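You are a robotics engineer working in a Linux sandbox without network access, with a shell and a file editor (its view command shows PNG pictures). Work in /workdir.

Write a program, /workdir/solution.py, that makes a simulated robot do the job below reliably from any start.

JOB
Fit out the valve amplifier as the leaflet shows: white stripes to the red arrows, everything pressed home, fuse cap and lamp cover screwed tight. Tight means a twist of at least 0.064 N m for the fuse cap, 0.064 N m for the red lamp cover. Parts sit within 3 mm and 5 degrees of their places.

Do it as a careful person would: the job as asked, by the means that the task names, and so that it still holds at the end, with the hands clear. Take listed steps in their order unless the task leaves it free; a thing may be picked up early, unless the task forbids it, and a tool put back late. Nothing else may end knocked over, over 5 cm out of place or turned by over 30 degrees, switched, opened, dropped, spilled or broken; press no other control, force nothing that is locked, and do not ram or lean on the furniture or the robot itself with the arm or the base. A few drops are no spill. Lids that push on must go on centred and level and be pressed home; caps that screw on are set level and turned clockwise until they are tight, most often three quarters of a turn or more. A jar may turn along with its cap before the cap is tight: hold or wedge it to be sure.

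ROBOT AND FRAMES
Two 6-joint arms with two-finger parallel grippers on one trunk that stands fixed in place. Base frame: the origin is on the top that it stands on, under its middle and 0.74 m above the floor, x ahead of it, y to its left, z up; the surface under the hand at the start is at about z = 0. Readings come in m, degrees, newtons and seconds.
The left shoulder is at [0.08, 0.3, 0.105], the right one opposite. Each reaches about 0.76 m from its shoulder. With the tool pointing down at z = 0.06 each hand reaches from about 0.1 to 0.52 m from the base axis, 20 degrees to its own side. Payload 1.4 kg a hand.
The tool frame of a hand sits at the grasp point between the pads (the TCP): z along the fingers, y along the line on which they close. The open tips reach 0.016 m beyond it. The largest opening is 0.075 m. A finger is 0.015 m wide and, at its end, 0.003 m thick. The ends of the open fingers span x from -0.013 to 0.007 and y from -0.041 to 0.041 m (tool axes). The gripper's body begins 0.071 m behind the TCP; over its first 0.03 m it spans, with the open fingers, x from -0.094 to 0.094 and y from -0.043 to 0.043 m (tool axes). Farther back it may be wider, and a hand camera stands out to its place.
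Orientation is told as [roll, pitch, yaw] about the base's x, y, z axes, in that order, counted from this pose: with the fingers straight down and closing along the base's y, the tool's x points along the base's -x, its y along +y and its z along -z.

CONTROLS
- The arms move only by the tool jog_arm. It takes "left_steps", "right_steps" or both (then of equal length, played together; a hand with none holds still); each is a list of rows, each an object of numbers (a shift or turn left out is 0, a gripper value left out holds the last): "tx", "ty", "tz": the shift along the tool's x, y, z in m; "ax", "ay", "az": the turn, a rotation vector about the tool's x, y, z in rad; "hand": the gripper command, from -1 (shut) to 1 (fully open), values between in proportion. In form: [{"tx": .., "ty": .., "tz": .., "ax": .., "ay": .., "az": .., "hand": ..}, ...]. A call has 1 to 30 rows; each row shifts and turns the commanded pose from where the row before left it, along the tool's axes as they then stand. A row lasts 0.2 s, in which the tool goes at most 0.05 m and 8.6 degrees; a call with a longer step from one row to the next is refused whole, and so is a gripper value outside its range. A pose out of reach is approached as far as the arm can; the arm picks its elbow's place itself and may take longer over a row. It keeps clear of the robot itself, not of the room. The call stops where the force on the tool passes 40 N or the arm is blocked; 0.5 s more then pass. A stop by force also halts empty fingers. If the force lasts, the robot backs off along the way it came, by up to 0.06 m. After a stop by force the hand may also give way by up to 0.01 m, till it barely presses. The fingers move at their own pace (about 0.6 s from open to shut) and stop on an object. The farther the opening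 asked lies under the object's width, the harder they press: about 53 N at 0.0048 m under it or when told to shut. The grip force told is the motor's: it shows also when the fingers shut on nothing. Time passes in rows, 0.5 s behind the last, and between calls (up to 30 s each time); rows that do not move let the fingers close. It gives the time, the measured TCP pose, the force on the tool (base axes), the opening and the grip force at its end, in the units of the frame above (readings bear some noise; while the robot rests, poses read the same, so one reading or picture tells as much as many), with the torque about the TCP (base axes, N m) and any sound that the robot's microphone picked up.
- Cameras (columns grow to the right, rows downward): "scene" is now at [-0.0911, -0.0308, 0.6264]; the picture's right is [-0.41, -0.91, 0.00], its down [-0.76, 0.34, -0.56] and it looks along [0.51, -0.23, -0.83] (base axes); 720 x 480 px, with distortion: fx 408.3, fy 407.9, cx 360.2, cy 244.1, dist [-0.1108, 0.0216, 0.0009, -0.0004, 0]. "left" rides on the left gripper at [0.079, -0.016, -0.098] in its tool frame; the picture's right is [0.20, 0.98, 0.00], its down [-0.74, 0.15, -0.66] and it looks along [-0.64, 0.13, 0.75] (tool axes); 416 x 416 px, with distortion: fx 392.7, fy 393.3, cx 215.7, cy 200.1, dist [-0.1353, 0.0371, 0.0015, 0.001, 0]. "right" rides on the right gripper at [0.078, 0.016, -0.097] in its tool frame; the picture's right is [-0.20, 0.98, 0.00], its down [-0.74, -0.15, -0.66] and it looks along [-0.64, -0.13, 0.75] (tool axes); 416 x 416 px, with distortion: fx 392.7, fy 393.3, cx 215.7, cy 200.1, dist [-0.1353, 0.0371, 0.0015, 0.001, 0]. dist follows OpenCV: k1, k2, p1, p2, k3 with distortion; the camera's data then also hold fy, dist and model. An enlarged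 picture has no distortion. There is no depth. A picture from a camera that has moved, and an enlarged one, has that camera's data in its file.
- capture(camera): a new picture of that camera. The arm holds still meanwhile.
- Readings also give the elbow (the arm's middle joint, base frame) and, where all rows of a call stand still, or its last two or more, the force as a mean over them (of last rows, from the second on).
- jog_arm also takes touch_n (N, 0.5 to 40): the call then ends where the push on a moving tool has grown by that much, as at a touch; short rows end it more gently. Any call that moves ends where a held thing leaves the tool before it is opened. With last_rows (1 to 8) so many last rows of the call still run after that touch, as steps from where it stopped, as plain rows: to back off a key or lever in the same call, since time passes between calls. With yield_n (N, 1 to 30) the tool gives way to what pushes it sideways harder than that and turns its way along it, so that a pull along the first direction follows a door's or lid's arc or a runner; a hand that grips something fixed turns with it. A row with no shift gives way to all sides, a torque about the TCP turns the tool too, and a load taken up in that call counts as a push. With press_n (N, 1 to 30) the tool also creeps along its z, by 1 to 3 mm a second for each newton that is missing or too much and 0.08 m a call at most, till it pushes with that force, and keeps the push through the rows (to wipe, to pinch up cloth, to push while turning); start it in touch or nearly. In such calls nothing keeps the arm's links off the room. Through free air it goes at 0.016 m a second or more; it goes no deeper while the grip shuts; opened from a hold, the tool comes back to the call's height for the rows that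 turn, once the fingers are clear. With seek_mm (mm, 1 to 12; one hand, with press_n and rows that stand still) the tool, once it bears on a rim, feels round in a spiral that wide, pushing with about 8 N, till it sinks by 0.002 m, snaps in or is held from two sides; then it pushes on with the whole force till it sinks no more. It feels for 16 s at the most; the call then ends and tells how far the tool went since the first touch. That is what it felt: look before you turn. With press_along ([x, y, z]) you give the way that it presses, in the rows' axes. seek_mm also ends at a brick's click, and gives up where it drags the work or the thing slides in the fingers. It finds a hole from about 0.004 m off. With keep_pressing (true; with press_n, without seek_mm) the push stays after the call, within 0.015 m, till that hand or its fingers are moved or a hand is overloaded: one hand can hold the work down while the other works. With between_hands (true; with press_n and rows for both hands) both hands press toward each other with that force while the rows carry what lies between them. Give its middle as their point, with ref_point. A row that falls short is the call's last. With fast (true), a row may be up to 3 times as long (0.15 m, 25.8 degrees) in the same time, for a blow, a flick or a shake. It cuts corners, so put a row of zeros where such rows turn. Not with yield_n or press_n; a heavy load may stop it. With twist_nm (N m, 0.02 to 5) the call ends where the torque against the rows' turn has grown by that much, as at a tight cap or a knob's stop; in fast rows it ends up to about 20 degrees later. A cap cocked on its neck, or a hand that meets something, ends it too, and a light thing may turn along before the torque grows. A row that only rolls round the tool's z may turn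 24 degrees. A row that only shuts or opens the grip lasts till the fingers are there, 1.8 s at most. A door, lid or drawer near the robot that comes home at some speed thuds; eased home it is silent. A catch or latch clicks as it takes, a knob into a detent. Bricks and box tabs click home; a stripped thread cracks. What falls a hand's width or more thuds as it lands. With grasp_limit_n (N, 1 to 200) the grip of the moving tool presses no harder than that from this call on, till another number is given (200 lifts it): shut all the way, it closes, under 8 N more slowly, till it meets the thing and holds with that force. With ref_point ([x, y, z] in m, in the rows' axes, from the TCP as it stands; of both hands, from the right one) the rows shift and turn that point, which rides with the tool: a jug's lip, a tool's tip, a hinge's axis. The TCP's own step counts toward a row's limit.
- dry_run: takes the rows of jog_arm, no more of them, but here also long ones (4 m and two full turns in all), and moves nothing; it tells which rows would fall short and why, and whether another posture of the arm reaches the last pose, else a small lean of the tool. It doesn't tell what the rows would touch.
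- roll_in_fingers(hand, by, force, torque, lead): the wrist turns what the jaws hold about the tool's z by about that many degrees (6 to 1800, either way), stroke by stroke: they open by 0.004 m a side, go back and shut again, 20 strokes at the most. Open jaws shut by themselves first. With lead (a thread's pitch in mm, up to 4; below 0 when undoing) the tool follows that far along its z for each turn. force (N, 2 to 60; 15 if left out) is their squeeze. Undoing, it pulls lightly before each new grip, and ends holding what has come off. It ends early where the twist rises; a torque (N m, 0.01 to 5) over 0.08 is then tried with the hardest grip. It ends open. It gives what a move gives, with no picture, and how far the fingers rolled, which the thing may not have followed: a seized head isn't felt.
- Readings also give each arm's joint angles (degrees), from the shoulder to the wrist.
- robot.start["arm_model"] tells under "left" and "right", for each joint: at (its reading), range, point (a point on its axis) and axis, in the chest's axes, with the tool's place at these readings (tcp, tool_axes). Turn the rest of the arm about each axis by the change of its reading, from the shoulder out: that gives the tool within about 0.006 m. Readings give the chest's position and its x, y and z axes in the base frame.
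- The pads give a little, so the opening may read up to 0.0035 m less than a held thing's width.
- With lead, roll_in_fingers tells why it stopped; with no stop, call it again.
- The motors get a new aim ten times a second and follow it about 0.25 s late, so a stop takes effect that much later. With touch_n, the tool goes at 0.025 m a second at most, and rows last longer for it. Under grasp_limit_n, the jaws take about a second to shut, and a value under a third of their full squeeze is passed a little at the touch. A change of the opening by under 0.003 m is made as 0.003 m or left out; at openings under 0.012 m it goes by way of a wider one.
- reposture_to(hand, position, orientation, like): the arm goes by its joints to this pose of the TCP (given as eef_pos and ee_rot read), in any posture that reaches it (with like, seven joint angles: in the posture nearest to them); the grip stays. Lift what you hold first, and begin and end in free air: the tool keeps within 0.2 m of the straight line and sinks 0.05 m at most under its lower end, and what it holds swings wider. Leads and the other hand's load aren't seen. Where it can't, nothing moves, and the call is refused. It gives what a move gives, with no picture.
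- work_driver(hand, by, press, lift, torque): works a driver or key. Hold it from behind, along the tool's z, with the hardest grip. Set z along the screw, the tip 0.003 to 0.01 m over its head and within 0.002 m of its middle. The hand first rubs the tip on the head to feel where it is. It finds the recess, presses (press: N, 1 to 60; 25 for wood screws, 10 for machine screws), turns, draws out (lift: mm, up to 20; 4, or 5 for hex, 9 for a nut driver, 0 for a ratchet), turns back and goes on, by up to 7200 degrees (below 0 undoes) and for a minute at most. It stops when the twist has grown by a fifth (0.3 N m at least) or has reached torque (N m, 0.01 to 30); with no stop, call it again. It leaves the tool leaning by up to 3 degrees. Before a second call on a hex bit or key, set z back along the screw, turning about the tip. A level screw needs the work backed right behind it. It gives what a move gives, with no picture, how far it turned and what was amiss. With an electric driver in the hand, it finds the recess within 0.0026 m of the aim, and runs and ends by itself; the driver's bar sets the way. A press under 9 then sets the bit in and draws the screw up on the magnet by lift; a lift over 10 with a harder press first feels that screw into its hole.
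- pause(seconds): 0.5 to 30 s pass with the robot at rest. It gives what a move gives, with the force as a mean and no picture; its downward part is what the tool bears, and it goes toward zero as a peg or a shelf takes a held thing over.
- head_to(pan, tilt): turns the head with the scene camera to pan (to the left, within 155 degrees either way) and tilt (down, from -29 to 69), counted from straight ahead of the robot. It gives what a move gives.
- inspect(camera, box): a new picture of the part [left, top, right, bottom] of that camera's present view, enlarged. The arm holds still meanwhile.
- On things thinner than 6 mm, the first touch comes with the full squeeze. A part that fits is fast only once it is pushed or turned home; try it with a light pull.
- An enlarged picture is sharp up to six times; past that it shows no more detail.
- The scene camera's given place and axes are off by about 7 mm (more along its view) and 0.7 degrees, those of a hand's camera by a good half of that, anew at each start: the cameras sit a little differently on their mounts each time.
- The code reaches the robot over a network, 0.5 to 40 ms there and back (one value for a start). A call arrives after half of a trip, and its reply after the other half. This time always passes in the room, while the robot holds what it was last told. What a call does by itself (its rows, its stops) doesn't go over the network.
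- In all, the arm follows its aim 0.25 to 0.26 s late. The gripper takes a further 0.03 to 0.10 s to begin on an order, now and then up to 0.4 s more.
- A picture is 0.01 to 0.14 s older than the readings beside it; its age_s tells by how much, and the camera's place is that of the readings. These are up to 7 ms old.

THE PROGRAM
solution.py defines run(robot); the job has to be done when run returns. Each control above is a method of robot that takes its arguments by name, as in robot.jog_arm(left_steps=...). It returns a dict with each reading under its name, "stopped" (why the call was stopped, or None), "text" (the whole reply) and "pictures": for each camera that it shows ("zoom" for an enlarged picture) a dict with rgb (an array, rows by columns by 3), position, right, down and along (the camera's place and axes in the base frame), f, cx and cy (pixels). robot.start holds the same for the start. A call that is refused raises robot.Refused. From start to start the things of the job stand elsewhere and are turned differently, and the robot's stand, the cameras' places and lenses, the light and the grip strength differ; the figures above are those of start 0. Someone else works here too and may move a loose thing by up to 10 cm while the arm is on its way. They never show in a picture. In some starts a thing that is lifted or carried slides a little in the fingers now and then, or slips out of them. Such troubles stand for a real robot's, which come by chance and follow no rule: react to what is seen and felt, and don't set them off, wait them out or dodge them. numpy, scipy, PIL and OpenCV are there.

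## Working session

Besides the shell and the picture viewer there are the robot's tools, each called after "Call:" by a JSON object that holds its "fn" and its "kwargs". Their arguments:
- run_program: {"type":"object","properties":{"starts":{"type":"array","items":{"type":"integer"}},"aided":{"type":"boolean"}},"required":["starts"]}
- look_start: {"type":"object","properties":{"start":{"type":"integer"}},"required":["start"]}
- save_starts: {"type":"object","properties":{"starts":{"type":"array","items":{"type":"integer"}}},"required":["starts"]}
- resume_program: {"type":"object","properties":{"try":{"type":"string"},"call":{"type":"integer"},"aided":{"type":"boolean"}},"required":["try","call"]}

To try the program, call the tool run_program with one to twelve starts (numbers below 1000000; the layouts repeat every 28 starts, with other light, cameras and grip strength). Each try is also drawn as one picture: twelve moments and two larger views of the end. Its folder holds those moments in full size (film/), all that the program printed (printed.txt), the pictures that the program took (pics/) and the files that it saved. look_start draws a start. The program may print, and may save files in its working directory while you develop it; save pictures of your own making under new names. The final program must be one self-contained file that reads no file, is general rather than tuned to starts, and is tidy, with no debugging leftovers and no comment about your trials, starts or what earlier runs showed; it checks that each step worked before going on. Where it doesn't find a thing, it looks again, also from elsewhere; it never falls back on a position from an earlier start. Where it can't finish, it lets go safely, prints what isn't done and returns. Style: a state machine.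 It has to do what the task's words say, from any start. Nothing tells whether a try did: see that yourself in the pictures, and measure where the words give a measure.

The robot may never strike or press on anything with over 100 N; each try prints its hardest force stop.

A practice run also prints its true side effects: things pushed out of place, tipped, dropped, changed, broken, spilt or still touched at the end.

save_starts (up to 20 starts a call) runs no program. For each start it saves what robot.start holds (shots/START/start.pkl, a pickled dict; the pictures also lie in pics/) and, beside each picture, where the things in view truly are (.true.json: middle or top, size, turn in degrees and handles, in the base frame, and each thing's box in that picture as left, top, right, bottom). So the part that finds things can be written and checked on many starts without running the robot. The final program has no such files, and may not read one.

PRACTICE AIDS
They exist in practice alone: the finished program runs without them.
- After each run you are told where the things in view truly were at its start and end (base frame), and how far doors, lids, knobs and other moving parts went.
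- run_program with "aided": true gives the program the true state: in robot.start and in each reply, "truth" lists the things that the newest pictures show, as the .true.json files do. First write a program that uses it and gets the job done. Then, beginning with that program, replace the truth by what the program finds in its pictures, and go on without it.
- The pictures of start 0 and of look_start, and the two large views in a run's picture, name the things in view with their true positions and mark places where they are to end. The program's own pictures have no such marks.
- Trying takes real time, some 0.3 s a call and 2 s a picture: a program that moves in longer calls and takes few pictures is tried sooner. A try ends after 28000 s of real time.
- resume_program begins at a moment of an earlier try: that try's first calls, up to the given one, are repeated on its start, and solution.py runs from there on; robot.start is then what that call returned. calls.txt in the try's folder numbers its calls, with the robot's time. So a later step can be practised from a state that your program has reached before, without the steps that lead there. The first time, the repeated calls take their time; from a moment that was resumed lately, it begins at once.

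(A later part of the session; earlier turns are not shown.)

```bash
cd /workdir; cat src/40_space.py src/50_parts.py
```

```text
# ----------------------------------------------------------------------------
# Obstacles, the arm's own shape, and routes between postures
# ----------------------------------------------------------------------------

FAR, FLOOR_GIVE = 0.06, 0.002
TIP_Z, FINGER_EDGE_X = 0.016, 0.007


@dataclass
class Solid:
    """A box, or a cylinder round its z, given by the pose of its middle and its half sizes."""

    frame: np.ndarray
    half: np.ndarray
    is_round: bool = False

    def distance(self, points):
        local = abs((points - self.frame[:3, 3]) @ self.frame[:3, :3])
        if self.is_round:
            beyond = np.stack([np.hypot(local[..., 0], local[..., 1]), local[..., 2]], -1) - self.half[1:]
        else:
            beyond = local - self.half
        return np.linalg.norm(np.maximum(beyond, 0), axis=-1) + np.minimum(beyond.max(-1), 0)

    def corners(self):
        if self.is_round:
            outline = [(np.cos(a), np.sin(a), z) for a in np.arange(16) * np.pi / 8 for z in (-1, 1)]
        else:
            outline = list(itertools.product((-1, 1), repeat=3))
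        return apply(self.frame, outline * self.half)


def box(frame, low, high):
    return Solid(frame @ pose(place=np.add(low, high) / 2), np.subtract(high, low) / 2)


def cylinder(frame, radius, bottom, top, centre=(0.0, 0.0)):
    return Solid(frame @ pose(place=(*centre, (bottom + top) / 2)), np.array([radius, radius, (top - bottom) / 2]), True)


def rod(start, end, radius):
    return cylinder(along_axis(np.subtract(end, start), start), radius, 0, np.linalg.norm(np.subtract(end, start)))


def gaps(solids, centres, radii, floor=True):
    """The least distance, up to FAR, between the solids and each set of spheres."""
    flat, radii = centres.reshape(-1, 3), np.broadcast_to(radii, centres.shape[:-1]).ravel()
    least = np.minimum(flat[:, 2] - radii + FLOOR_GIVE, FAR) if floor else np.full(len(flat), FAR)
    x, y, z = np.ascontiguousarray(flat.T)
    low, high, reach = flat.min(0, initial=np.inf), flat.max(0, initial=-np.inf), radii + FAR
    for solid in solids:
        middle, extent = solid.frame[:3, 3], abs(solid.frame[:3, :3]) @ solid.half
        if np.all((middle + extent + 2 * FAR > low) & (middle - extent - 2 * FAR < high)):
            near = np.flatnonzero((abs(x - middle[0]) < extent[0] + reach) & (abs(y - middle[1]) < extent[1] + reach)
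                                  & (abs(z - middle[2]) < extent[2] + reach))
            least[near] = np.minimum(least[near], solid.distance(flat[near]) - radii[near])
    return least.reshape(centres.shape[:-1]).min(-1)


def finger_back(z):
    """How far the finger's slanted edge reaches along the tool's x."""
    return np.interp(z, (-0.058, -0.04, TIP_Z), (-0.095, -0.058, -0.007))


def finger_thickness(z):
    return np.interp(z, (-0.058, -0.02, TIP_Z), (0.028, 0.012, 0.003))


def hand_spheres(side, opening):
    """Spheres (x, y, z, radius) that fill the hand, in the tool's frame."""
    spheres = []
    for z in (0.0145, 0.008, 0.0, -0.01, -0.022, -0.036, -0.052):
        thickness = finger_thickness(z)
        radius = min(thickness / 2, 0.006)
        for x in np.linspace(FINGER_EDGE_X - radius, finger_back(z) + radius, 2 if z > 0 else 3 if z > -0.03 else 4):
            for out in {radius, thickness - radius}:
                spheres += [(x, sign * (opening / 2 + out), z, radius) for sign in (-1, 1)]
    spheres += [(x, y, -0.076, 0.016) for x in (-0.084, -0.059, -0.034, -0.009) for y in (-0.031, 0, 0.031)]
    spheres += [(-0.044, 0, z, 0.032) for z in (-0.11, -0.145)] + [(-0.085, 0, -0.102, 0.018)]
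    spheres += [(x, -0.016 * SIDES[side] * (x + 0.02) / 0.1, -0.122, 0.01) for x in (0.0, 0.025, 0.05)]
    return np.array(spheres + [(0.085, -0.016 * SIDES[side], -0.109, 0.022)])


LINK_SPHERES = [np.array(spheres) for spheres in (
    [(0, 0, 0.18, 0.048), (0, 0, UPPER_ARM, 0.06)],
    [(0.03, 0, 0.05, 0.058)] + [(x, 0, 0.06, 0.042) for x in (0.09, 0.15, 0.2)],
    [(0, 0, 0, 0.045), (0.05, 0, -0.02, 0.04), (0.06, 0, -0.065, 0.045), (0, 0, -WRIST_DROP, 0.036)])]


def arm_spheres(side, joints, on_tool):
    """Centres and radii of the spheres of the arm's links and of those that ride on the tool."""
    frames = link_frames(side, np.reshape(joints, (-1, 6)))
    sets = LINK_SPHERES + [on_tool]
    centres = [apply(frame, spheres[..., :3]) for frame, spheres in zip(frames[:3] + frames[-1:], sets)]
    return np.concatenate(centres, -2), np.concatenate([spheres[..., 3].ravel()[:spheres.shape[-2]] for spheres in sets])


def own_arm_gaps(side, joints):
    """How far the hand is from where the robot would stop it: near the upper arm, an arm's foot or the head's mast."""
    upper, *_, tool = link_frames(side, np.reshape(joints, (-1, 6)))
    local = apply(inverse(upper) @ tool, [(0.085, 0, -0.109), (0, 0, -0.076), (-0.085, 0, -0.076), (0, 0, 0)])
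    local[..., 2] -= np.clip(local[..., 2], 0, UPPER_ARM)
    palm = apply(tool, [(0.012, 0, -0.08)])[:, 0]
    posts = [rod(arm_root(arm) * (1, 1, 0), arm_root(arm) * (1, 1, 0.65), 0.001) for arm in SIDES] + [rod((0, 0, 0), (-0.05, 0, 0.5), 0.001)]
    return np.minimum(np.linalg.norm(local, axis=-1).min(-1) - 0.092, np.min([post.distance(palm) for post in posts], 0) - 0.138)


def arm_solids(side, joints):
    """The arm and its hand, without the fingers."""
    upper, fore, wrist, _, tool = link_frames(side, joints)
    lens = (0.085, -0.016 * SIDES[side], -0.109)
    return [rod(upper[:3, 3], fore[:3, 3], 0.045), rod(apply(fore, (-0.06, 0, 0.03)), apply(fore, (0.07, 0, 0.03)), 0.065),
            rod(apply(fore, (0, 0, 0.06)), wrist[:3, 3], 0.045), box(wrist, (-0.045, -0.045, -0.11), (0.105, 0.045, 0.045)),
            box(tool, (-0.1, -0.047, -0.095), (0.008, 0.047, -0.058)), cylinder(tool, 0.033, -0.17, -0.09, (-0.044, 0)),
            rod(apply(tool, (-0.02, 0, -0.122)), apply(tool, lens), 0.009), box(tool @ pose(place=lens), [-0.02] * 3, [0.02] * 3)]


def finger_corners(tool, opening):
    """The corner points of each of the two fingers."""
    corners = np.array([(x, opening / 2 + out, z) for z in (TIP_Z, -0.04, -0.058)
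                        for x, out in ((FINGER_EDGE_X, 0), (FINGER_EDGE_X, finger_thickness(z)), (finger_back(z), 0))])
    return [apply(tool, corners * (1, sign, 1)) for sign in (-1, 1)]


class Screens:
    """Convex bodies, given by their corners, that hide what is behind them."""

    def __init__(self, bodies):
        self.planes = [np.unique(ConvexHull(corners).equations.round(7), axis=0) for corners in bodies]
        self.middles = np.reshape([corners.mean(0) for corners in bodies], (-1, 3))
        self.radii = np.array([np.linalg.norm(corners - corners.mean(0), axis=1).max() for corners in bodies])

    def hide(self, eye, points):
        rays = np.reshape(points, (-1, 3)) - eye
        hidden = np.zeros(len(rays), bool)
        if len(rays):
            way, distances = unit(rays.mean(0)), np.linalg.norm(self.middles - eye, axis=1)
            apart = np.arccos(np.clip(unit(self.middles - eye) @ way, -1, 1)) - np.arcsin(np.minimum(self.radii / distances, 1))
            for index in np.flatnonzero((apart < np.arccos(min((unit(rays) @ way).min(), 1))) | (distances < self.radii)):
                planes = self.planes[index]
                start, slope = planes[:, :3] @ eye + planes[:, 3], rays @ planes[:, :3].T
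                if start.max() > 0 and not np.any((start > 0) & (start + slope.min(0) > 0)):
                    reach = -start / np.where(abs(slope) < 1e-12, 1e-12, slope)
                    hidden |= np.where(slope < 0, reach, 0).max(1) < np.where(slope >= 0, reach, 1).min(1).clip(max=0.995)
        return hidden.reshape(np.shape(points)[:-1])


def trunk_solids():
    solids = [cylinder(pose(), 0.056, -0.1, 0.03), rod((0, 0, 0), (-0.01, 0, 0.2), 0.035), rod((0, 0, 0.15), (-0.1, 0, 0.57), 0.035)]
    for root in (pose(place=arm_root(side) * (1, 1, 0)) for side in SIDES):
        solids += [cylinder(root, 0.047, 0, 0.14), box(root, (-0.039, -0.104, -0.1), (0.039, 0.104, 0.002))]
    return solids


def sweep(start, end):
    """The size of a joint move, roughly in rows at the plain pace."""
    return np.max(abs(end - start) / (np.array([6, 6, 6.5, 8, 8, 8]) * DEG), axis=-1)


class Router:
    """Finds routes for one arm, with what rides on its tool, among solids."""

    ROOM = 0.022

    def __init__(self, side, solids, on_tool):
        self.side, self.solids, self.on_tool = side, solids, on_tool

    def gaps(self, joints):
        own = np.minimum(wrist_room(joints), own_arm_gaps(self.side, joints))
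        return np.minimum(gaps(self.solids, *arm_spheres(self.side, joints, self.on_tool)), own)

    def ways_out(self, joints):
        """Postures above this one and nearer to the shoulder."""
        tool = tool_pose(self.side, joints)
        inward = unit((arm_root(self.side) - tool[:3, 3]) * (1, 1, 0))
        shifts = [UP * up + inward * back for up, back in ((0.03, 0), (0.07, 0), (0.12, 0), (0.07, 0.04), (0.13, 0.06), (0.19, 0.1))]
        found = joints_for(self.side, np.array([shifted(tool, shift) for shift in shifts + [-0.06 * tool[:3, 2]]]))
        raised = [joints - np.array([0, bend, 0, 0, 0, 0]) * DEG for bend in (8, 18, 32)]
        folded = [np.r_[joints[0], np.array([-20, 100, 60, 90]) * DEG, joints[5]]]
        found = np.concatenate([found[~np.isnan(found).any(1)], raised, folded])
        return np.clip(found, JOINT_LOW, JOINT_HIGH)

    def route(self, start, goal):
        """Postures from the start to the goal, joined by free straight joint moves."""
        ends = np.array([start, goal])
        end_gaps, end_places = self.gaps(ends) - 0.0015, tool_pose(self.side, ends)[:, :3, 3]

        def is_free(first, second):
            joints = np.linspace(first, second, 2 + int(4 * sweep(first, second)))
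            away = np.linalg.norm(tool_pose(self.side, joints)[:, None, :3, 3] - end_places, axis=-1)
            return np.all(self.gaps(joints) >= np.minimum(self.ROOM, (end_gaps + 0.2 * np.maximum(away - 0.02, 0)).min(1)))

        if is_free(start, goal):
            return ends
        nodes = np.concatenate([ends, self.ways_out(start), self.ways_out(goal)])
        chance = np.random.default_rng(0)
        blocked = np.zeros((2, 2), bool)
        for _ in range(4):
            blocked = np.pad(blocked, (0, len(nodes) - len(blocked)))
            lengths, checked = sweep(nodes[:, None], nodes) + 1, set()
            for _ in range(120):
                length, before = dijkstra(np.where(blocked, 0, lengths), indices=0, return_predecessors=True)
                if np.isinf(length[1]):
                    break
                chain = [1]
                while chain[-1]:
                    chain.append(before[chain[-1]])
                for edge in zip(chain, chain[1:]):
                    if edge not in checked and not is_free(*nodes[list(edge)]):
                        blocked[edge] = blocked[edge[::-1]] = True
                        break
                    checked.add(edge)
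                else:
                    return nodes[chain[::-1]]
            more = np.clip(nodes[chance.integers(len(nodes), size=60)] + chance.normal(0, 14 * DEG, (60, 6)), JOINT_LOW, JOINT_HIGH)
            nodes = np.concatenate([nodes, more[np.argsort(-self.gaps(more), kind="stable")[:12]]])
        raise Trouble("no free route")

    def rows(self, route):
        """A posture for each row: quick in open space, slow near things, round corners and at both ends."""
        rows = []
        for first, second in zip(route, route[1:]):
            joints = np.linspace(first, second, 3 + int(4 * sweep(first, second)))
            tools = tool_pose(self.side, joints)
            steps = step_between(tools[:-1], tools[1:])
            pace = np.interp(minimum_filter1d(self.gaps(joints), 5)[1:], (0.005, 0.025, FAR), (0.45, 1.0, 2.0))
            times = np.maximum(np.linalg.norm(steps[:, :3], axis=1) / 0.047, np.linalg.norm(steps[:, 3:], axis=1) / (9 * DEG))
            done = np.cumsum(times) - times / 2
            pace = np.minimum(pace, np.sqrt(0.25 + 1.2 * np.minimum(done, times.sum() - done)))
            clock = np.r_[0, np.cumsum(np.maximum(times / pace, 1e-6))]
            ticks = np.linspace(0, clock[-1], 1 + int(np.ceil(clock[-1])))[1:]
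            rows += list(first + np.interp(ticks, clock, np.linspace(0, 1, len(clock)))[:, None] * (second - first))
        return np.array(rows)


# ----------------------------------------------------------------------------
# The parts and the bench
# ----------------------------------------------------------------------------

@dataclass(eq=False)
class Kind:
    """A sort of part, round about its z, with the foot at z = 0. The tables are in mm.

    body:     (height, radius) along its outside
    look:     (height, radius, colour) along the surface that shows, each colour for the stretch up to there
    mark:     colour and height of the patch by which it is spotted
    holds:    the heights at which it can be pinched
    stripe:   the heights between which its white stripe lies
    """

    name: str
    count: int
    body: list
    look: list
    mark: tuple
    holds: tuple
    stripe: tuple = None

    def __post_init__(self):
        self.heights, self.radii = np.array(self.body).T * MM
        self.length, self.radius = self.heights[-1], self.radii.max()
        self.least = 0.42 if self.stripe else 0.55

    def radius_at(self, height):
        return np.interp(height, self.heights, self.radii)


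def valve(name, count, colour, base_top, glass, plates, holds):
    """A valve: pins, a striped base, and clear glass with grey plates and a silvered dome inside."""
    low, high, radius = plates
    top = glass[-1][0]
    look = [(2, 0, None), (2, 9.8, None), (14, 9.8, "grey" if colour == "black" else None), (14, 14, colour), (base_top, 14, colour),
            (base_top, 5, None), (low, 5, None), (low, radius, "grey"), (high, radius, "grey"), (high, 5, "grey"), (top - 9, 5, None),
            (top - 9, 10, None), (top - 4, 8, "grey"), (top - 2, 0, "grey"), (base_top, 14, None)]
    look += [(height, width - 0.4, "glass") for height, width in glass]
    return Kind(name, count, [(0, 10), (13.9, 10), (14, 14.2), (base_top, 14.2)] + glass, look, (colour, 24), holds,
                (17, base_top - 2))


TALL = valve("tall valve", 2, "black", 33, [(37, 16), (90, 16), (97, 12), (100, 5)], (43, 81, 10.5), (52, 66, 80))
RECTIFIER = valve("rectifier valve", 1, "red", 36, [(78, 19), (96, 13), (106, 12.5), (112, 5)], (47, 92, 9.5), (26, 76, 103))
SHORT = valve("short valve", 3, "brown", 33, [(35, 13.6), (67, 13.6), (73, 10), (76, 4)], (43, 58, 9.5), (25, 46, 58))
CAPACITOR = Kind("blue capacitor", 2, [(0, 10), (13.9, 10), (14, 14.2), (27.9, 14.2), (28, 17), (80, 17), (82, 15)],
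                 [(2, 0, None), (2, 9.8, None), (14, 9.8, None), (14, 14.2, "black"), (28, 14.2, "black"), (28, 16, "blue"),
                  (29, 17, "blue"), (80, 17, "blue"), (82, 15, "blue"), (82, 13.5, "blue"), (82, 0, "metal")], ("blue", 55),
                 (42, 56, 70), (16, 26))
SHIELD = Kind("valve shield", 3, [(0, 17.5), (68, 17.2), (70, 15.5)],
              [(68, 0, None), (68, 16.3, "grey"), (0, 16.5, "inside"), (0, 17.5, "steel"), (68, 17.2, "steel"), (70, 15.5, "steel"),
               (70, 7.5, "steel"), (70, 0, "inside")], ("pale", 35), (22, 40, 56))
KNOB = Kind("cream knob", 4, [(0, 11.5), (2.9, 11.5), (3, 9.6), (17, 8.3)],
            [(9, 0, None), (9, 3, None), (0, 3, None), (0, 11.5, "cream"), (3, 11.5, "cream"), (3, 9.6, "cream"),
             (16, 8.4, "cream"), (17, 7.6, "cream"), (17, 0, "cream")], ("cream", 10), (10,))
COVER = Kind("red lamp cover", 1, [(0, 10), (10, 10), (14, 8.3), (19, 7.8), (23, 5.3), (25, 1)],
             [(20, 0, None), (20, 7, "dark"), (0, 7, "dark"), (0, 9.8, "red"), (10, 9.6, "red"), (14, 8.2, "red"),
              (19, 7.7, "red"), (22, 6.2, "red"), (24, 3.8, "red"), (25, 0, "red")], ("red", 12), (7,))
CAP = Kind("fuse cap", 1, [(0, 10), (18, 10)],
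           [(15, 0, None), (15, 7, "black"), (0, 7, "black"), (0, 9.7, "black"), (16, 9.5, "black"), (18, 8, "black"), (18, 0, "black")],
           ("black", 9), (10,))
BULB = Kind("pilot bulb", 1, [(0, 4.3), (12, 4.3), (22, 4.6), (26, 2)],
            [(0, 0, None), (0, 4.3, "brass"), (12, 4.3, "brass"), (14, 4.6, "cream"), (22, 4.6, "cream"), (24.8, 3.2, "cream"),
             (26, 0, "cream")], ("cream", 20), (19,))
FUSE = Kind("white fuse", 1, [(0, 3), (32, 3)],
            [(0, 0, None), (0, 3.1, "grey"), (6, 3.1, "grey"), (6, 2.9, None), (26, 2.9, "pale"), (26, 3.1, None), (32, 3.1, "grey"),
             (32, 0, "grey")], ("pale", 22), (27,))
KINDS = [CAPACITOR, SHORT, RECTIFIER, COVER, KNOB, SHIELD, BULB, TALL, CAP, FUSE]

FUSE_IN_STAND = Kind("fuse in its stand", 1, [(0, 9), (12, 9), (12.1, 3), (32, 3)],
                     [(0, 9, None), (12, 9, "dark"), (12, 4, "dark"), (12, 2.9, None), (26, 2.9, "pale"), (26, 3.1, None),
                      (32, 3.1, "grey"), (32, 0, "grey")], None, ())
FUSE_POST = Kind("fuse holder", 1, [(0, 9.5), (24, 6.6)],
                 [(0, 9.5, None), (17.5, 9.5, "black"), (17.5, 6.6, "black"), (23, 6.6, None), (24, 6.2, "steel"), (24, 3.5, "steel"),
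                  (24, 0, "black")], None, ())
LAMP_POST = Kind("lamp holder", 1, [(0, 9.5), (12, 6.5)],
                 [(0, 9.5, None), (6, 9.5, "steel"), (6, 6.5, "steel"), (12, 6.5, "steel"), (12, 0, "steel")], None, ())
SOCKET = Kind("valve socket", 8, [(0, 15.8), (3.5, 15.8)], [], None, ())
SHAFT = Kind("knob shaft", 4, [(0, 5.5), (13, 3)], [], None, ())

STRIPE_ANGLES = np.arange(180) * 2 * DEG


def resting_frame(foot, axis):
    """A frame for a part that has just been found: the raised stripe of a lying valve is mostly to one side."""
    return along_axis(axis, foot, (-1, 0, 0) if abs(axis[2]) > 0.8 else np.cross(UP, axis))


@dataclass(eq=False)
class Part:
    """A part; the x of its frame points to where its stripe is or most likely is."""

    kind: Kind
    frame: np.ndarray
    quality: float = 0.0
    fitted: bool = False
    oriented: bool = False
    examined: bool = False
    handled: bool = False
    safe: bool = False
    setbacks: int = 0
    stripe_seen: bool = False
    no_stripe: np.ndarray = field(default_factory=lambda: np.zeros(len(STRIPE_ANGLES), bool))

    def point(self, height):
        return self.frame[:3, 3] + np.multiply.outer(height, self.frame[:3, 2])

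    @property
    def middle(self):
        return self.point(self.kind.length / 2)

    @property
    def stands(self):
        return abs(self.frame[2, 2]) > 0.8

    def move_to(self, foot, axis):
        """Takes a new pose and keeps the spin, unless the part is turned end for end."""
        if axis @ self.frame[:3, 2] > 0:
            self.frame = along_axis(axis, foot, self.frame[:3, 0])
        else:
            self.frame, self.stripe_seen, self.no_stripe = resting_frame(foot, axis), False, np.zeros_like(self.no_stripe)

    @property
    def sure(self):
        return self.handled or self.quality > self.kind.least

    @property
    def in_rack(self):
        return bool(self.kind.stripe) and self.stands and abs(self.frame[2, 3] - RACK_FOOT) < 0.006

    @property
    def in_stand(self):
        return self.kind is FUSE and self.stands and abs(self.frame[2, 3] - TRAY_TOP) < 0.003

    def corners(self):
        return np.concatenate([solid.corners() for solid in self.solids()])

    def solids(self):
        kind = self.kind
        if kind.stripe:
            return [cylinder(self.frame, 0.0142, 0.002, 0.04), cylinder(self.frame, kind.radius, 0.028, kind.length)]
        return [cylinder(self.frame, kind.radius, 0, kind.length)]

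    def spheres(self):
        """Spheres (x, y, z, radius) that fill the part, in its own frame."""
        kind, spheres = self.kind, []
        ball = min(kind.radius / 2, 0.006)
        for height in np.linspace(ball, kind.length - ball, 2 + int(kind.length / 0.022)):
            out = max(kind.radius_at(height) - ball, 0)
            spheres += [(out * x, out * y, height, ball) for x, y, _ in circle(6)]
        return np.array(spheres)


FUSE_HOLDER, LAMP_HOLDER = (-0.0637, -0.086), (-0.0637, -0.148)
RACK_HALF, RACK_TOP, RACK_FOOT = (0.124, 0.062), 0.022, 0.008
RACK_HOLES = [(x, y) for x in (-0.093, -0.031, 0.031, 0.093) for y in (-0.031, 0.031)]
TRAY_HALF, TRAY_TOP = (0.124, 0.07), 0.008
FUSE_STANDS, STAND_TOP = [(-0.092, 0.04), (-0.092, -0.006)], 0.02
LEAFLET_LEAN, LEAFLET_HEIGHT, LEAFLET_HALF = 30 * DEG, 0.305, 0.21
MAT = (-0.405, -0.5), (0.375, 0.55)


def on_mat(chassis, points, border=0.0):
    flat = apply(inverse(chassis), points)[..., :2]
    return np.all((flat > np.add(MAT[0], border)) & (flat < np.subtract(MAT[1], border)), -1)


class Bench:
    """The chassis, what stands round it, and the parts that are known."""

    def __init__(self, chassis):
        self.chassis, self.parts = chassis, []
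        self.rack, self.tray = chassis @ flat_pose(0.02, 0.288, 0), chassis @ flat_pose(0.02, -0.3, 0)
        self.leaflet = chassis @ flat_pose(0.18, -0.002, 0)

    def move_chassis(self, chassis):
        """Takes a better pose of the chassis, and with it of what is so far only known by it."""
        change, self.chassis = chassis @ inverse(self.chassis), chassis
        self.rack, self.tray, self.leaflet = change @ self.rack, change @ self.tray, change @ self.leaflet

    def fixtures(self):
        """What both hides things and stands in the way."""
        chassis = self.chassis
        sheet = self.leaflet @ pose(axis_turn(1, LEAFLET_LEAN))
        return trunk_solids() + [
            box(chassis, (-0.091, -0.192, -0.1), (0.099, 0.188, DECK_Z)),
            box(chassis, (0.042, -0.181, 0), (0.087, -0.093, 0.124)), box(chassis, (0.042, 0.131, 0), (0.091, 0.184, 0.105)),
            cylinder(chassis, 0.0095, 0, 0.075, FUSE_HOLDER), cylinder(chassis, 0.0066, 0, 0.081, FUSE_HOLDER),
            cylinder(chassis, 0.0095, 0, 0.0625, LAMP_HOLDER), cylinder(chassis, 0.0066, 0, 0.069, LAMP_HOLDER),
            box(self.rack, (-RACK_HALF[0], -RACK_HALF[1], -0.1), (*RACK_HALF, RACK_TOP)),
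            box(self.tray, (-TRAY_HALF[0], -TRAY_HALF[1], -0.1), (*TRAY_HALF, TRAY_TOP)),
            box(sheet, (0, -LEAFLET_HALF, 0), (0.004, LEAFLET_HALF, LEAFLET_HEIGHT)),
            cylinder(chassis, 0.095, -0.1, 0.03, (0.095, 0.505))]

    def obstacles(self, without=()):
        chassis = self.chassis
        room = [box(chassis, (-1, MAT[0][1] - 0.2, 0), (1, MAT[0][1] - 0.005, 1.5)), box(chassis, (MAT[1][0], -1, 0), (0.6, 1.5, 1.5)),
                box(self.leaflet, (0.06, -LEAFLET_HALF, 0), (0.2, LEAFLET_HALF, 0.1)),
                box(chassis, (0.1, 0.68, 0), (0.4, 1.2, 0.28)), cylinder(chassis, 0.06, 0, 0.075, (0.095, 0.505))]
        room += [cylinder(chassis, 0.003, 0, 0.069, shaft) for shaft in SHAFTS]
        room += [cylinder(self.tray, 0.009, 0, STAND_TOP, stand) for stand in FUSE_STANDS]
        return self.fixtures() + room + [solid for part in self.parts if part not in without for solid in part.solids()]

    def missing(self, kind):
        return kind.count - sum(part.kind is kind and part.sure for part in self.parts)

    def loose(self, kind=None):
        return [part for part in self.parts if not part.fitted and kind in (None, part.kind)]

    def ground(self, sight, pixels):
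        """Where the rays of these pixels meet the rack, the tray or the mat."""
        places = sight.picture.on_level(pixels, 0.001)
        for frame, half, top in ((self.tray, TRAY_HALF, TRAY_TOP), (self.rack, RACK_HALF, RACK_TOP)):
            above = sight.picture.on_level(pixels, top + 0.001)
            inside = [np.all(abs(apply(inverse(frame), points)[:, :2]) < np.add(half, 0.002), 1) for points in (above, places)]
            places = np.where(np.any(inside, 0)[:, None], above, places)
        return places

    def ground_cells(self):
        """Points just above all the open ground."""
        cells = apply(self.chassis, level_grid(*np.transpose(MAT), 0.008, 0.015).reshape(-1, 3))
        cells[:, 2] += np.where(self.on_rack(cells), RACK_TOP, TRAY_TOP * (self.off_tray(cells) == 0))
        return cells[(gaps(self.fixtures(), cells[:, None], 0.005, floor=False) > 0) & (self.chance_of_parts(cells) > 0)]

    def chance_of_parts(self, points):
        """How likely a part is to be at these places: within an arm's reach, and hardly behind the leaflet."""
        reach = np.min([np.linalg.norm(points - arm_root(side), axis=1) for side in SIDES], 0)
        x, y, _ = apply(inverse(self.leaflet), points).T
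        chance = (reach < 0.72) * on_mat(self.chassis, points, 0.015) * np.interp(points[:, 0], (0.03, 0.12), (0.0, 1.0))
        return chance * np.where((x > 0) & (abs(y) < LEAFLET_HALF), 0.1, 1.0)

    def off_tray(self, points):
        """How far points lie beside the tray."""
        return np.linalg.norm(np.maximum(abs(apply(inverse(self.tray), points)[..., :2]) - TRAY_HALF, 0), axis=-1)

    def on_rack(self, points):
        return np.all(abs(apply(inverse(self.rack), points)[..., :2]) < RACK_HALF, -1)

    def hole_near(self, point):
        """The bottom of the rack's nearest hole."""
        holes = apply(self.rack, np.insert(RACK_HOLES, 2, RACK_FOOT, axis=1))
        return holes[np.argmin(np.linalg.norm(holes - point, axis=1))]

    def stood(self, kind, place, upright=True):
        """The foot and axis of a part that stands at that place."""
        if self.on_rack(place):
            ground = RACK_FOOT if kind.stripe else RACK_TOP
        else:
            ground = TRAY_TOP if self.off_tray(place) == 0 else 0.0
        return np.array([*place[:2], ground if upright else ground + kind.length]), UP if upright else -UP

    def rested(self, kind, middle, axis):
        """The foot and axis with which a part rests that is about so."""
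        return self.stood(kind, middle, axis[2] > 0) if abs(axis[2]) > 0.8 else self.laid(kind, middle, heading(axis))

    def laid(self, kind, middles, headings):
        """Feet and axes of a part that has come to lie at these places, on the mat, the tray or both."""
        level = np.stack([np.cos(headings), np.sin(headings), 0 * headings], -1)
        along = np.union1d(kind.heights, np.linspace(0, kind.length, 9)) - kind.length / 2
        radii = kind.radius_at(along + kind.length / 2)
        beside = self.off_tray(middles[..., None, :] + along[:, None] * level[..., None, :])
        least = np.maximum(radii, np.where(beside < radii, TRAY_TOP + np.sqrt(np.maximum(radii ** 2 - beside ** 2, 0)), 0))
        rises = np.arange(-12, 12.1, 1.0) * DEG
        middle_z = (least[..., None, :] - rises[:, None] * along).max(-1)
        rise = rises[np.argmin(middle_z + 1e-4 * abs(rises), -1)]
        axes = unit(level + rise[..., None] * UP)
        return middles * (1, 1, 0) + middle_z.min(-1)[..., None] * UP - axes * kind.length / 2, axes


@dataclass(eq=False)
class Seat:
    """A place on the chassis, in the leaflet's step.

    A part's foot meets it at the rim, finds its way in from as far off as the play, and is home at the level,
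    under that push (N). The camera sees both best when the foot is as high as the view over the rim.
    """

    step: int
    kind: Kind
    place: tuple
    level: float
    rim: float
    play: float
    push: float
    view: float = 0.012
    holder: Kind = None
    done: bool = False
    setbacks: int = 0

    @property
    def lift(self):
        return self.rim - self.level + self.view

    def frame(self, chassis):
        return chassis @ flat_pose(*self.place, np.pi, self.level)


def leaflet_seats():
    sockets = [(2, TALL, BACK_SOCKETS[0]), (2, TALL, BACK_SOCKETS[1]), (2, RECTIFIER, BACK_SOCKETS[2])]
    sockets += [(3, CAPACITOR, place) for place in FRONT_SOCKETS[3:]] + [(4, SHORT, place) for place in FRONT_SOCKETS[:3]]
    seats = [Seat(step, kind, place, 0.045, SOCKET_Z, 0.002, 26, holder=SOCKET) for step, kind, place in sockets]
    seats += [Seat(5, SHIELD, place, 0.057, 0.045 + SHORT.length, 0.002, 20) for place in FRONT_SOCKETS[:3]]
    seats += [Seat(6, FUSE, FUSE_HOLDER, 0.063, 0.081, 0.0005, 5, 0.018, FUSE_POST),
              Seat(6, BULB, LAMP_HOLDER, 0.057, 0.069, 0.0007, 5, 0.022, LAMP_POST),
              Seat(7, CAP, FUSE_HOLDER, 0.078, 0.09, 0.0007, 4, 0.018, FUSE_POST),
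              Seat(7, COVER, LAMP_HOLDER, 0.066, 0.083, 0.0007, 4, 0.018, LAMP_POST)]
    return seats + [Seat(8, KNOB, place, 0.059, 0.0685, 0.001, 20, holder=SHAFT) for place in SHAFTS]
```

```bash
cd /workdir; sed -n 150,262p src/20_calibration.py; cat src/65_edges.py
```

```text
        self.nominal_mount, self.joints, self.play = {}, {}, {}
        for side in SIDES:
            blocks[side + " mount"] = ([0] * 6, self.MOUNT_SPREAD)
            blocks[side + " zero"] = ([0] * 6, np.array([0.7, 0.7, 0.7, 1.5, 1.5, 2.5]) * DEG)
            blocks[side + " flex"] = (np.array([0, 0.03, 0.03, 0.3, 0.3, 0]) * DEG, np.array([0, 0.05, 0.05, 0.3, 0.3, 0]) * DEG)
            blocks[side + " play"] = (np.array([0.12, 0.03, 0.02, 0.02, 0.05, 0.04]) * DEG,
                                      np.array([0.06, 0.02, 0.02, 0.04, 0.05, 0.05]) * DEG)
            blocks[side + " sag"] = (np.array([0, 0, 0, 0.11, 0.15, 0]) * DEG, np.array([0, 0, 0, 0.1, 0.1, 0]) * DEG)
            blocks[side + " passing"] = ([0] * 6, self.PASSING["arm"])
            tool = read_tool(start, side)
            self.nominal_mount[side] = inverse(tool) @ Picture(side, start["pictures"][side]).told
            self.joints[side], self.play[side] = joints_for(side, tool), np.zeros(6)
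        ends = np.cumsum([len(mean) for mean, _ in blocks.values()])
        self.at = {name: np.arange(end - len(blocks[name][0]), end) for name, end in zip(blocks, ends)}
        self.state = np.concatenate([mean for mean, _ in blocks.values()]).astype(float)
        self.covariance = np.diag(np.concatenate([spread for _, spread in blocks.values()]) ** 2 + 1e-14)

    @property
    def chassis(self):
        return flat_pose(*self.state[self.at["chassis"]])

    def forget(self, block, kept, spread):
        index = self.at[block]
        self.state[index] *= kept
        gain = np.ones(len(self.state))
        gain[index] = kept
        self.covariance *= np.outer(gain, gain)
        self.covariance[index, index] += (1 - np.square(kept)) * np.square(spread)

    def place_chassis(self, x, y, yaw):
        self.forget("chassis", 0.0, [0.015, 0.015, 0.04])
        self.state[self.at["chassis"]] = x, y, yaw

    def head_moved(self):
        self.forget("scene passing", 0.0, self.PASSING["scene"])

    def arm_moved(self, side, joints):
        change = joints - self.joints[side]
        self.joints[side] = joints
        self.play[side] = np.clip(self.play[side] - change / (0.15 * DEG), -1, 1)
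        self.forget(side + " passing", np.exp(-abs(change) / (12 * DEG)), self.PASSING["arm"])

    def joint_errors(self, side, torques, state=None):
        state = self.state if state is None else state
        zero, flex, play, sag, passing = (state[self.at[f"{side} {name}"]] for name in ("zero", "flex", "play", "sag", "passing"))
        return zero + flex * torques + play * self.play[side] + sag * np.tanh(torques / 0.1) + passing

    def true_joints(self, side, read):
        return read + self.joint_errors(side, gravity_torques(side, read))

    def read_joints(self, side, true):
        rough = true - self.joint_errors(side, gravity_torques(side, true))
        return true - self.joint_errors(side, gravity_torques(side, rough))

    def mount(self, side, state=None):
        state = self.state if state is None else state
        return self.nominal_mount[side] @ from_step(state[self.at[side + " mount"]])

    def camera_model(self, picture):
        """The camera's true pose as a function of the filter's state."""
        side = picture.camera
        if side == "scene":
            return lambda state: picture.told @ from_step(state[self.at["scene mount"]] + state[self.at["scene passing"]])
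        read = joints_for(side, picture.told @ inverse(self.nominal_mount[side]))
        torques = gravity_torques(side, read)
        return lambda state: tool_pose(side, read + self.joint_errors(side, torques, state)) @ self.mount(side, state)

    def locate(self, picture):
        picture.frame = self.camera_model(picture)(self.state)

    def fitted(self, picture, camera, points, pixels, noise):
        """State, covariance and pixel misses after taking in where points show; camera gives its pose among them for a state."""
        used = np.concatenate([index for name, index in self.at.items() if name.startswith((picture.camera, "chassis"))])
        state, weights = self.state.copy(), np.ones(len(points))
        for turn in range(4):
            frame = camera(state)
            if turn < 2:
                moves = np.zeros((6, len(state)))
                moves[:, used] = step_between(frame, np.array([camera(state + 1e-5 * e) for e in np.eye(len(state))[used]])).T / 1e-5
            expected, pixel_slopes = slopes(lambda step: picture.project(points, frame @ from_step(step)), np.zeros(6))
            misses = np.linalg.norm(pixels - expected, axis=1)
            if turn:
                weights = 1 / (1 + (misses / (2.5 * noise)) ** 2) ** 2
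            scale = (np.sqrt(weights) / noise)[:, None]
            rows, triangle = np.linalg.qr((pixel_slopes * scale[..., None]).reshape(-1, 6))
            measure = triangle @ moves
            gain = np.linalg.solve(measure @ self.covariance @ measure.T + np.eye(len(measure)), measure @ self.covariance).T
            state = self.state + gain @ (rows.T @ ((pixels - expected) * scale).ravel() + measure @ (state - self.state))
        covariance = self.covariance - gain @ measure @ self.covariance
        return state, (covariance + covariance.T) / 2, misses

    def take_in(self, picture, screens, reach=None):
        """Refines the calibration from a picture of the chassis; returns how many marks agree."""
        camera = self.camera_model(picture)

        def over_chassis(state):
            return inverse(flat_pose(*state[self.at["chassis"]])) @ camera(state)

        self.locate(picture)
        chassis, count = self.chassis, 0
        scale = picture.scale_at(chassis[:3, 3] + UP * DECK_Z)
        for search in ([reach, 0.004] if reach else []):
            points, pixels = chassis_marks(picture, chassis, screens, search)
            if len(points) < 2:
                break
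            state = self.fitted(picture, over_chassis, points, pixels, max(0.0008 / scale, 0.5))[0]
            picture.frame, chassis = camera(state), flat_pose(*state[self.at["chassis"]])
        points, pixels = chassis_marks(picture, chassis, screens)
        if len(points) >= 5:
            noise = max(0.00015 / scale, 0.35)
            state, covariance, misses = self.fitted(picture, over_chassis, points, pixels, noise)
            count = int(np.sum(misses < 2.5 * noise))
            if count >= max(5, 0.6 * len(points)):


# ----------------------------------------------------------------------------
# Measuring a part exactly by its edges
# ----------------------------------------------------------------------------

@dataclass
class Contour:
    """What shows as edges: rims, and the sides of opaque and of clear stretches. All are (height, radius) in mm."""

    opaque: list
    rims: list
    clear: tuple = ()

    def edges(self, eye, spacing):
        """Points on the edges that show from a place in the part's frame, and the ways in which the edges run."""
        eye, points, runs = eye / MM, [], []
        for line in (*self.opaque, *self.clear):
            for (z0, r0), (z1, r1) in zip(line, line[1:]):
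                slope = (r1 - r0) / (z1 - z0)
                cosine = (r0 + slope * (eye[2] - z0)) / np.hypot(*eye[:2])
                count = round((z1 - z0) * np.hypot(*unit(eye - z0 * UP)[:2]) / spacing / (1 + (line in self.clear)))
                for angle in heading(eye) + np.array([1, -1]) * np.arccos(cosine) if abs(cosine) < 1 else ():
                    out, rise = np.array([np.cos(angle), np.sin(angle), 0]), (np.arange(count)[:, None] + 0.5) / max(count, 1) * (z1 - z0)
                    points.append((r0 + slope * rise) * out + (z0 + rise) * UP)
                    runs.append(np.tile(unit(slope * out + UP), (count, 1)))
        for z, radius in self.rims:
            ring = circle(int(5 * radius / spacing))
            points.append(radius * ring + z * UP)
            runs.append(np.cross(UP, ring))
        points, runs = np.concatenate(points), np.concatenate(runs)
        rays, shows = eye - points, np.ones(len(points), bool)
        nearest = -np.sum(points[:, :2] * rays[:, :2], 1) / np.sum(rays[:, :2] ** 2, 1)
        for heights, radii in map(np.transpose, self.opaque):
            levels = np.clip(heights, heights[0] + 0.01, heights[-1] - 0.01)
            shares = np.column_stack([nearest, (levels - points[:, 2:]) / (rays[:, 2:] + 1e-9)])
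            x, y, z = np.moveaxis(points[:, None] + shares[..., None] * rays[:, None], -1, 0)
            shows &= ~np.any((shares > 0) & (np.hypot(x, y) < np.interp(z, heights, radii, 0, 0) - 0.1), 1)
        return points[shows] * MM, runs[shows]


def valve_contour(base_top, micas, getter, glass):
    base, discs = [(14, 12.7), (15, 14.3), (base_top, 14.3)], [[(z - 0.3, 10.7), (z + 0.3, 10.7)] for z in micas]
    return Contour([base, *discs, getter], base + [getter[0]] + [(z, 10.7) for z in micas], [[(base_top, 12.8)] + glass])


CONTOURS = {
    TALL: valve_contour(32.4, (43.4, 80.5), [(92.8, 14), (97.4, 10.8), (99.4, 4)],
                        [(37, 16), (89.9, 15.9), (94.8, 14.3), (98.5, 9), (100, 3)]),
    RECTIFIER: valve_contour(36.5, (48, 92), [(104.2, 12), (108.7, 10.7), (111, 3)],
                             [(43.4, 14), (76.8, 19.3), (88, 16.5), (94.6, 13.1), (104, 12.8), (109, 10.8)]),
    SHORT: valve_contour(32.4, (44, 57.2), [(72, 10.3), (73.8, 7.5), (75.2, 3)], [(36.6, 13.7), (67.2, 13.8), (71.3, 12), (74.2, 7.7), (76, 3)]),
    CAPACITOR: Contour([[(14, 12.7), (15, 14.3), (28, 14.3)], [(28, 15.7), (29, 16.9), (80.3, 16.9), (82, 14.6)]],
                       [(14, 12.7), (15, 14.3), (28, 15.7), (29, 16.9), (82, 14.6), (82, 13.5)]),
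    SHIELD: Contour([[(0, 17.6), (7.3, 17.6), (9, 17.15), (67.9, 17.15), (70, 15.2)]],
                    [(0, 17.6), (0, 16.4), (67.9, 17.15), (70, 15.2), (70, 7.5)]),
    KNOB: Contour([[(0, 11.65), (3, 11.65)], [(3, 10.2), (16.2, 9.1), (17, 8.15)]], [(0, 11.65), (3, 11.65), (17, 8.15)]),
    COVER: Contour([[(0, 9.9), (12, 9.8), (13, 8.6), (20.3, 8.3), (24, 5.8), (25.3, 2.8)]], [(0, 9.9), (0, 7)]),
    CAP: Contour([[(0, 10.05), (16, 10.05), (18, 8.6)]], [(0, 10.05), (18, 8.6)]),
    BULB: Contour([[(0, 4.45), (14, 4.45)], [(14, 4.55), (22.5, 4.75), (26, 3.3)]], [(0, 4.45), (14, 4.55), (26, 3.3)]),
    FUSE: Contour([[(0, 3.15), (6, 3.15)], [(6, 2.95), (26, 2.95)], [(26, 3.15), (32, 3.15)]], [(0, 3.15), (6, 3.15), (26, 3.15), (32, 3.15)]),
    FUSE_IN_STAND: Contour([[(0, 9), (11.7, 9)], [(12, 2.95), (26, 2.95)], [(26, 3.15), (32, 3.15)]], [(0, 9), (11.7, 9), (26, 3.15), (32, 3.15)]),
    FUSE_POST: Contour([[(0, 9.5), (19.1, 9.5)], [(20, 6.55), (25.2, 6.55)]], [(19.1, 9.5), (20, 6.55), (25.2, 6.55), (25.2, 3.3)]),
    SOCKET: Contour([[(0, 16.05), (3.5, 16.05)]], [(3.5, 16.05)]),
    SHAFT: Contour([[(2, 3), (13, 3)]], [(2, 3), (13, 3)]),
    LAMP_POST: Contour([[(0, 9.5), (7, 9.5)], [(7, 6.6), (13, 6.6)]], [(6.8, 9.5), (13, 6.6), (13.5, 5.3)]),
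}


def edges_across(sight, pixels, normals, reach):
    """For each pixel, how far off along its normal the strongest edges lie, and how clear they are."""
    steps, along = np.arange(-int(reach) - 3, int(reach) + 4), normals[:, ::-1] * (1, -1)
    lines = np.mean([sample(sight.rgb, pixels[:, None] + steps[:, None] * normals[:, None] + side * along[:, None]) for side in (-1.2, 0, 1.2)], 0)
    slope = np.linalg.norm(lines[:, 2:] - lines[:, :-2], axis=-1)
    before, here, after = slope[:, :-2], slope[:, 1:-1], slope[:, 2:]
    clear = np.where((here > before) & (here >= after), np.tanh((here / np.sqrt(lines[:, 2:-2].mean(-1) + 10)) ** 2 / 3), 0)
    places = steps[2:-2] + 0.5 * (before - after) / np.minimum(before - 2 * here + after, -1e-6)
    best = np.argsort(-clear * np.exp(-0.5 * (steps[2:-2] / reach) ** 2), axis=1)[:, :6]
    return np.take_along_axis(places, best, 1), np.take_along_axis(clear, best, 1)


def fit_edges(sight, kind, frame, pivot, moves):
    """Fits a part to the edges in a picture; returns its frame and the share of its edges that are met.

    The moves are shifts and turns about the pivot by which it may well be off.
    """
    picture, total, scale = sight.picture, np.zeros(len(moves)), sight.picture.scale_at(pivot)
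    fine, chance = max(0.00015 / scale, 0.6), np.random.default_rng(0)

    def moved(offsets):
        return pose(place=pivot) @ from_step(offsets @ moves) @ pose(place=-pivot) @ frame

    for doubt in (1.0, 0.15):
        now = moved(total)
        local, runs = CONTOURS[kind].edges(apply(inverse(now), sight.eye), max(kind.radius / MM / 14, 0.4))
        points = apply(now, local)
        shows = sight.sees(points)
        if shows.sum() < 20:
            return frame, 0.0
        points, runs = points[shows], runs[shows] @ now[:3, :3].T
        pixels = picture.project(points)
        normals = unit(picture.project(points + 1e-4 * runs) - pixels)[:, ::-1] * (1, -1)
        shifts = moves[:, None, :3] + np.cross(moves[:, None, 3:], points - pivot)
        effects = np.sum((picture.project(points + 0.01 * shifts) - pixels) * normals, -1) / 0.01
        spread = doubt * np.percentile(np.linalg.norm(effects, axis=0), 80)
        places, clear = edges_across(sight, pixels, normals, 2.5 * spread + 3 * fine)
        offsets = doubt * chance.normal(size=(int(50 * doubt), len(moves))) * np.linspace(0, 1.5, int(50 * doubt))[:, None]
        for width in np.geomspace(max(0.4 * spread, 1.5 * fine), fine, 10):
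            votes = clear * np.exp(-0.5 * ((places - (offsets @ effects)[..., None]) / width) ** 2)
            weights = votes / (votes.sum(-1, keepdims=True) + 0.2) * 25 / len(points) / width ** 2
            normal = np.einsum("mn,in,jn->mij", weights.sum(-1), effects, effects) + np.eye(len(moves))
            offsets = np.linalg.solve(normal, ((weights * places).sum(-1) @ effects.T - total)[..., None])[..., 0]
        met = votes.max(-1).mean(1)
        best = np.argmax(met - 0.005 * np.sum((offsets + total) ** 2, 1))
        total = total + offsets[best]
    return moved(total), float(met[best])


def fit_near(sight, kind, frame, pivot, moves, starts):
    """The best fit from the frame itself and from some starts, which are given as multiples of the moves."""
    fits = []
    for offsets in [np.zeros(len(moves)), *starts]:
        step = offsets @ moves
        start = pose(place=pivot) @ from_step(step) @ pose(place=-pivot) @ frame
        fitted, met = fit_edges(sight, kind, start, pivot + step[:3], moves)
        fits.append((met - 0.03 * offsets.any(), fitted, met))
    return max(fits, key=lambda fit: fit[0])[1:]


def refit(sight, bench, part, reach=0.003):
    """Fits a resting part anew, either way round if that is still in doubt; returns how surely it shows."""
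    kind, fits = FUSE_IN_STAND if part.in_stand else part.kind, []
    moves = np.diag([reach, reach, 0.0015, 1 * DEG, 1 * DEG, 0 if part.stands else reach / kind.length])
    for way in (1,) if part.oriented or part.stands else (1, -1):
        start = along_axis(*bench.rested(part.kind, part.middle, way * part.frame[:3, 2])[::-1])
        fits.append(fit_near(sight, kind, start, part.middle, moves, np.pad(1.8 * circle(4), ((0, 0), (0, 3)))))
    fits.sort(key=lambda fit: -fit[1])
    frame, met = fits[0]
    if met > DOUBTFUL * part.kind.least:
        part.move_to(frame[:3, 3], frame[:3, 2])
        part.oriented |= met > part.kind.least and (len(fits) == 1 or met - fits[1][1] > 0.12)
        study(sight, part)
    return met


def fit_held(sight, part, tool):
    """Fits a part between the fingers, as it was or else as it has slid; returns the share of its edges that are met."""
    foot, axis = part.frame[:3, 3], part.frame[:3, 2]
    pinch = foot + axis * ((apply(tool, (0, 0, 0.01)) - foot) @ axis)
    ways = np.kron(np.eye(2), tool[:3, :3].T)
    still = np.array([0.0008, 0.0004, 0.0008, 0.7 * DEG, 1 * DEG, 0.7 * DEG])[:, None] * ways
    slid = np.array([0.003, 0.0005, 0.003, 1.5 * DEG, 5 * DEG, 1.5 * DEG])[:, None] * ways
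    frame, met = fit_edges(sight, part.kind, part.frame, pinch, still)
    other, better = fit_near(sight, part.kind, part.frame, pinch, slid, 1.8 * np.vstack([np.eye(6)[::2], -np.eye(6)[::2]]))
    if better > max(met + 0.05, DOUBTFUL * part.kind.least):
        frame, met = other, better
    if met > DOUBTFUL * part.kind.least:
        part.move_to(frame[:3, 3], frame[:3, 2])
    return met
```

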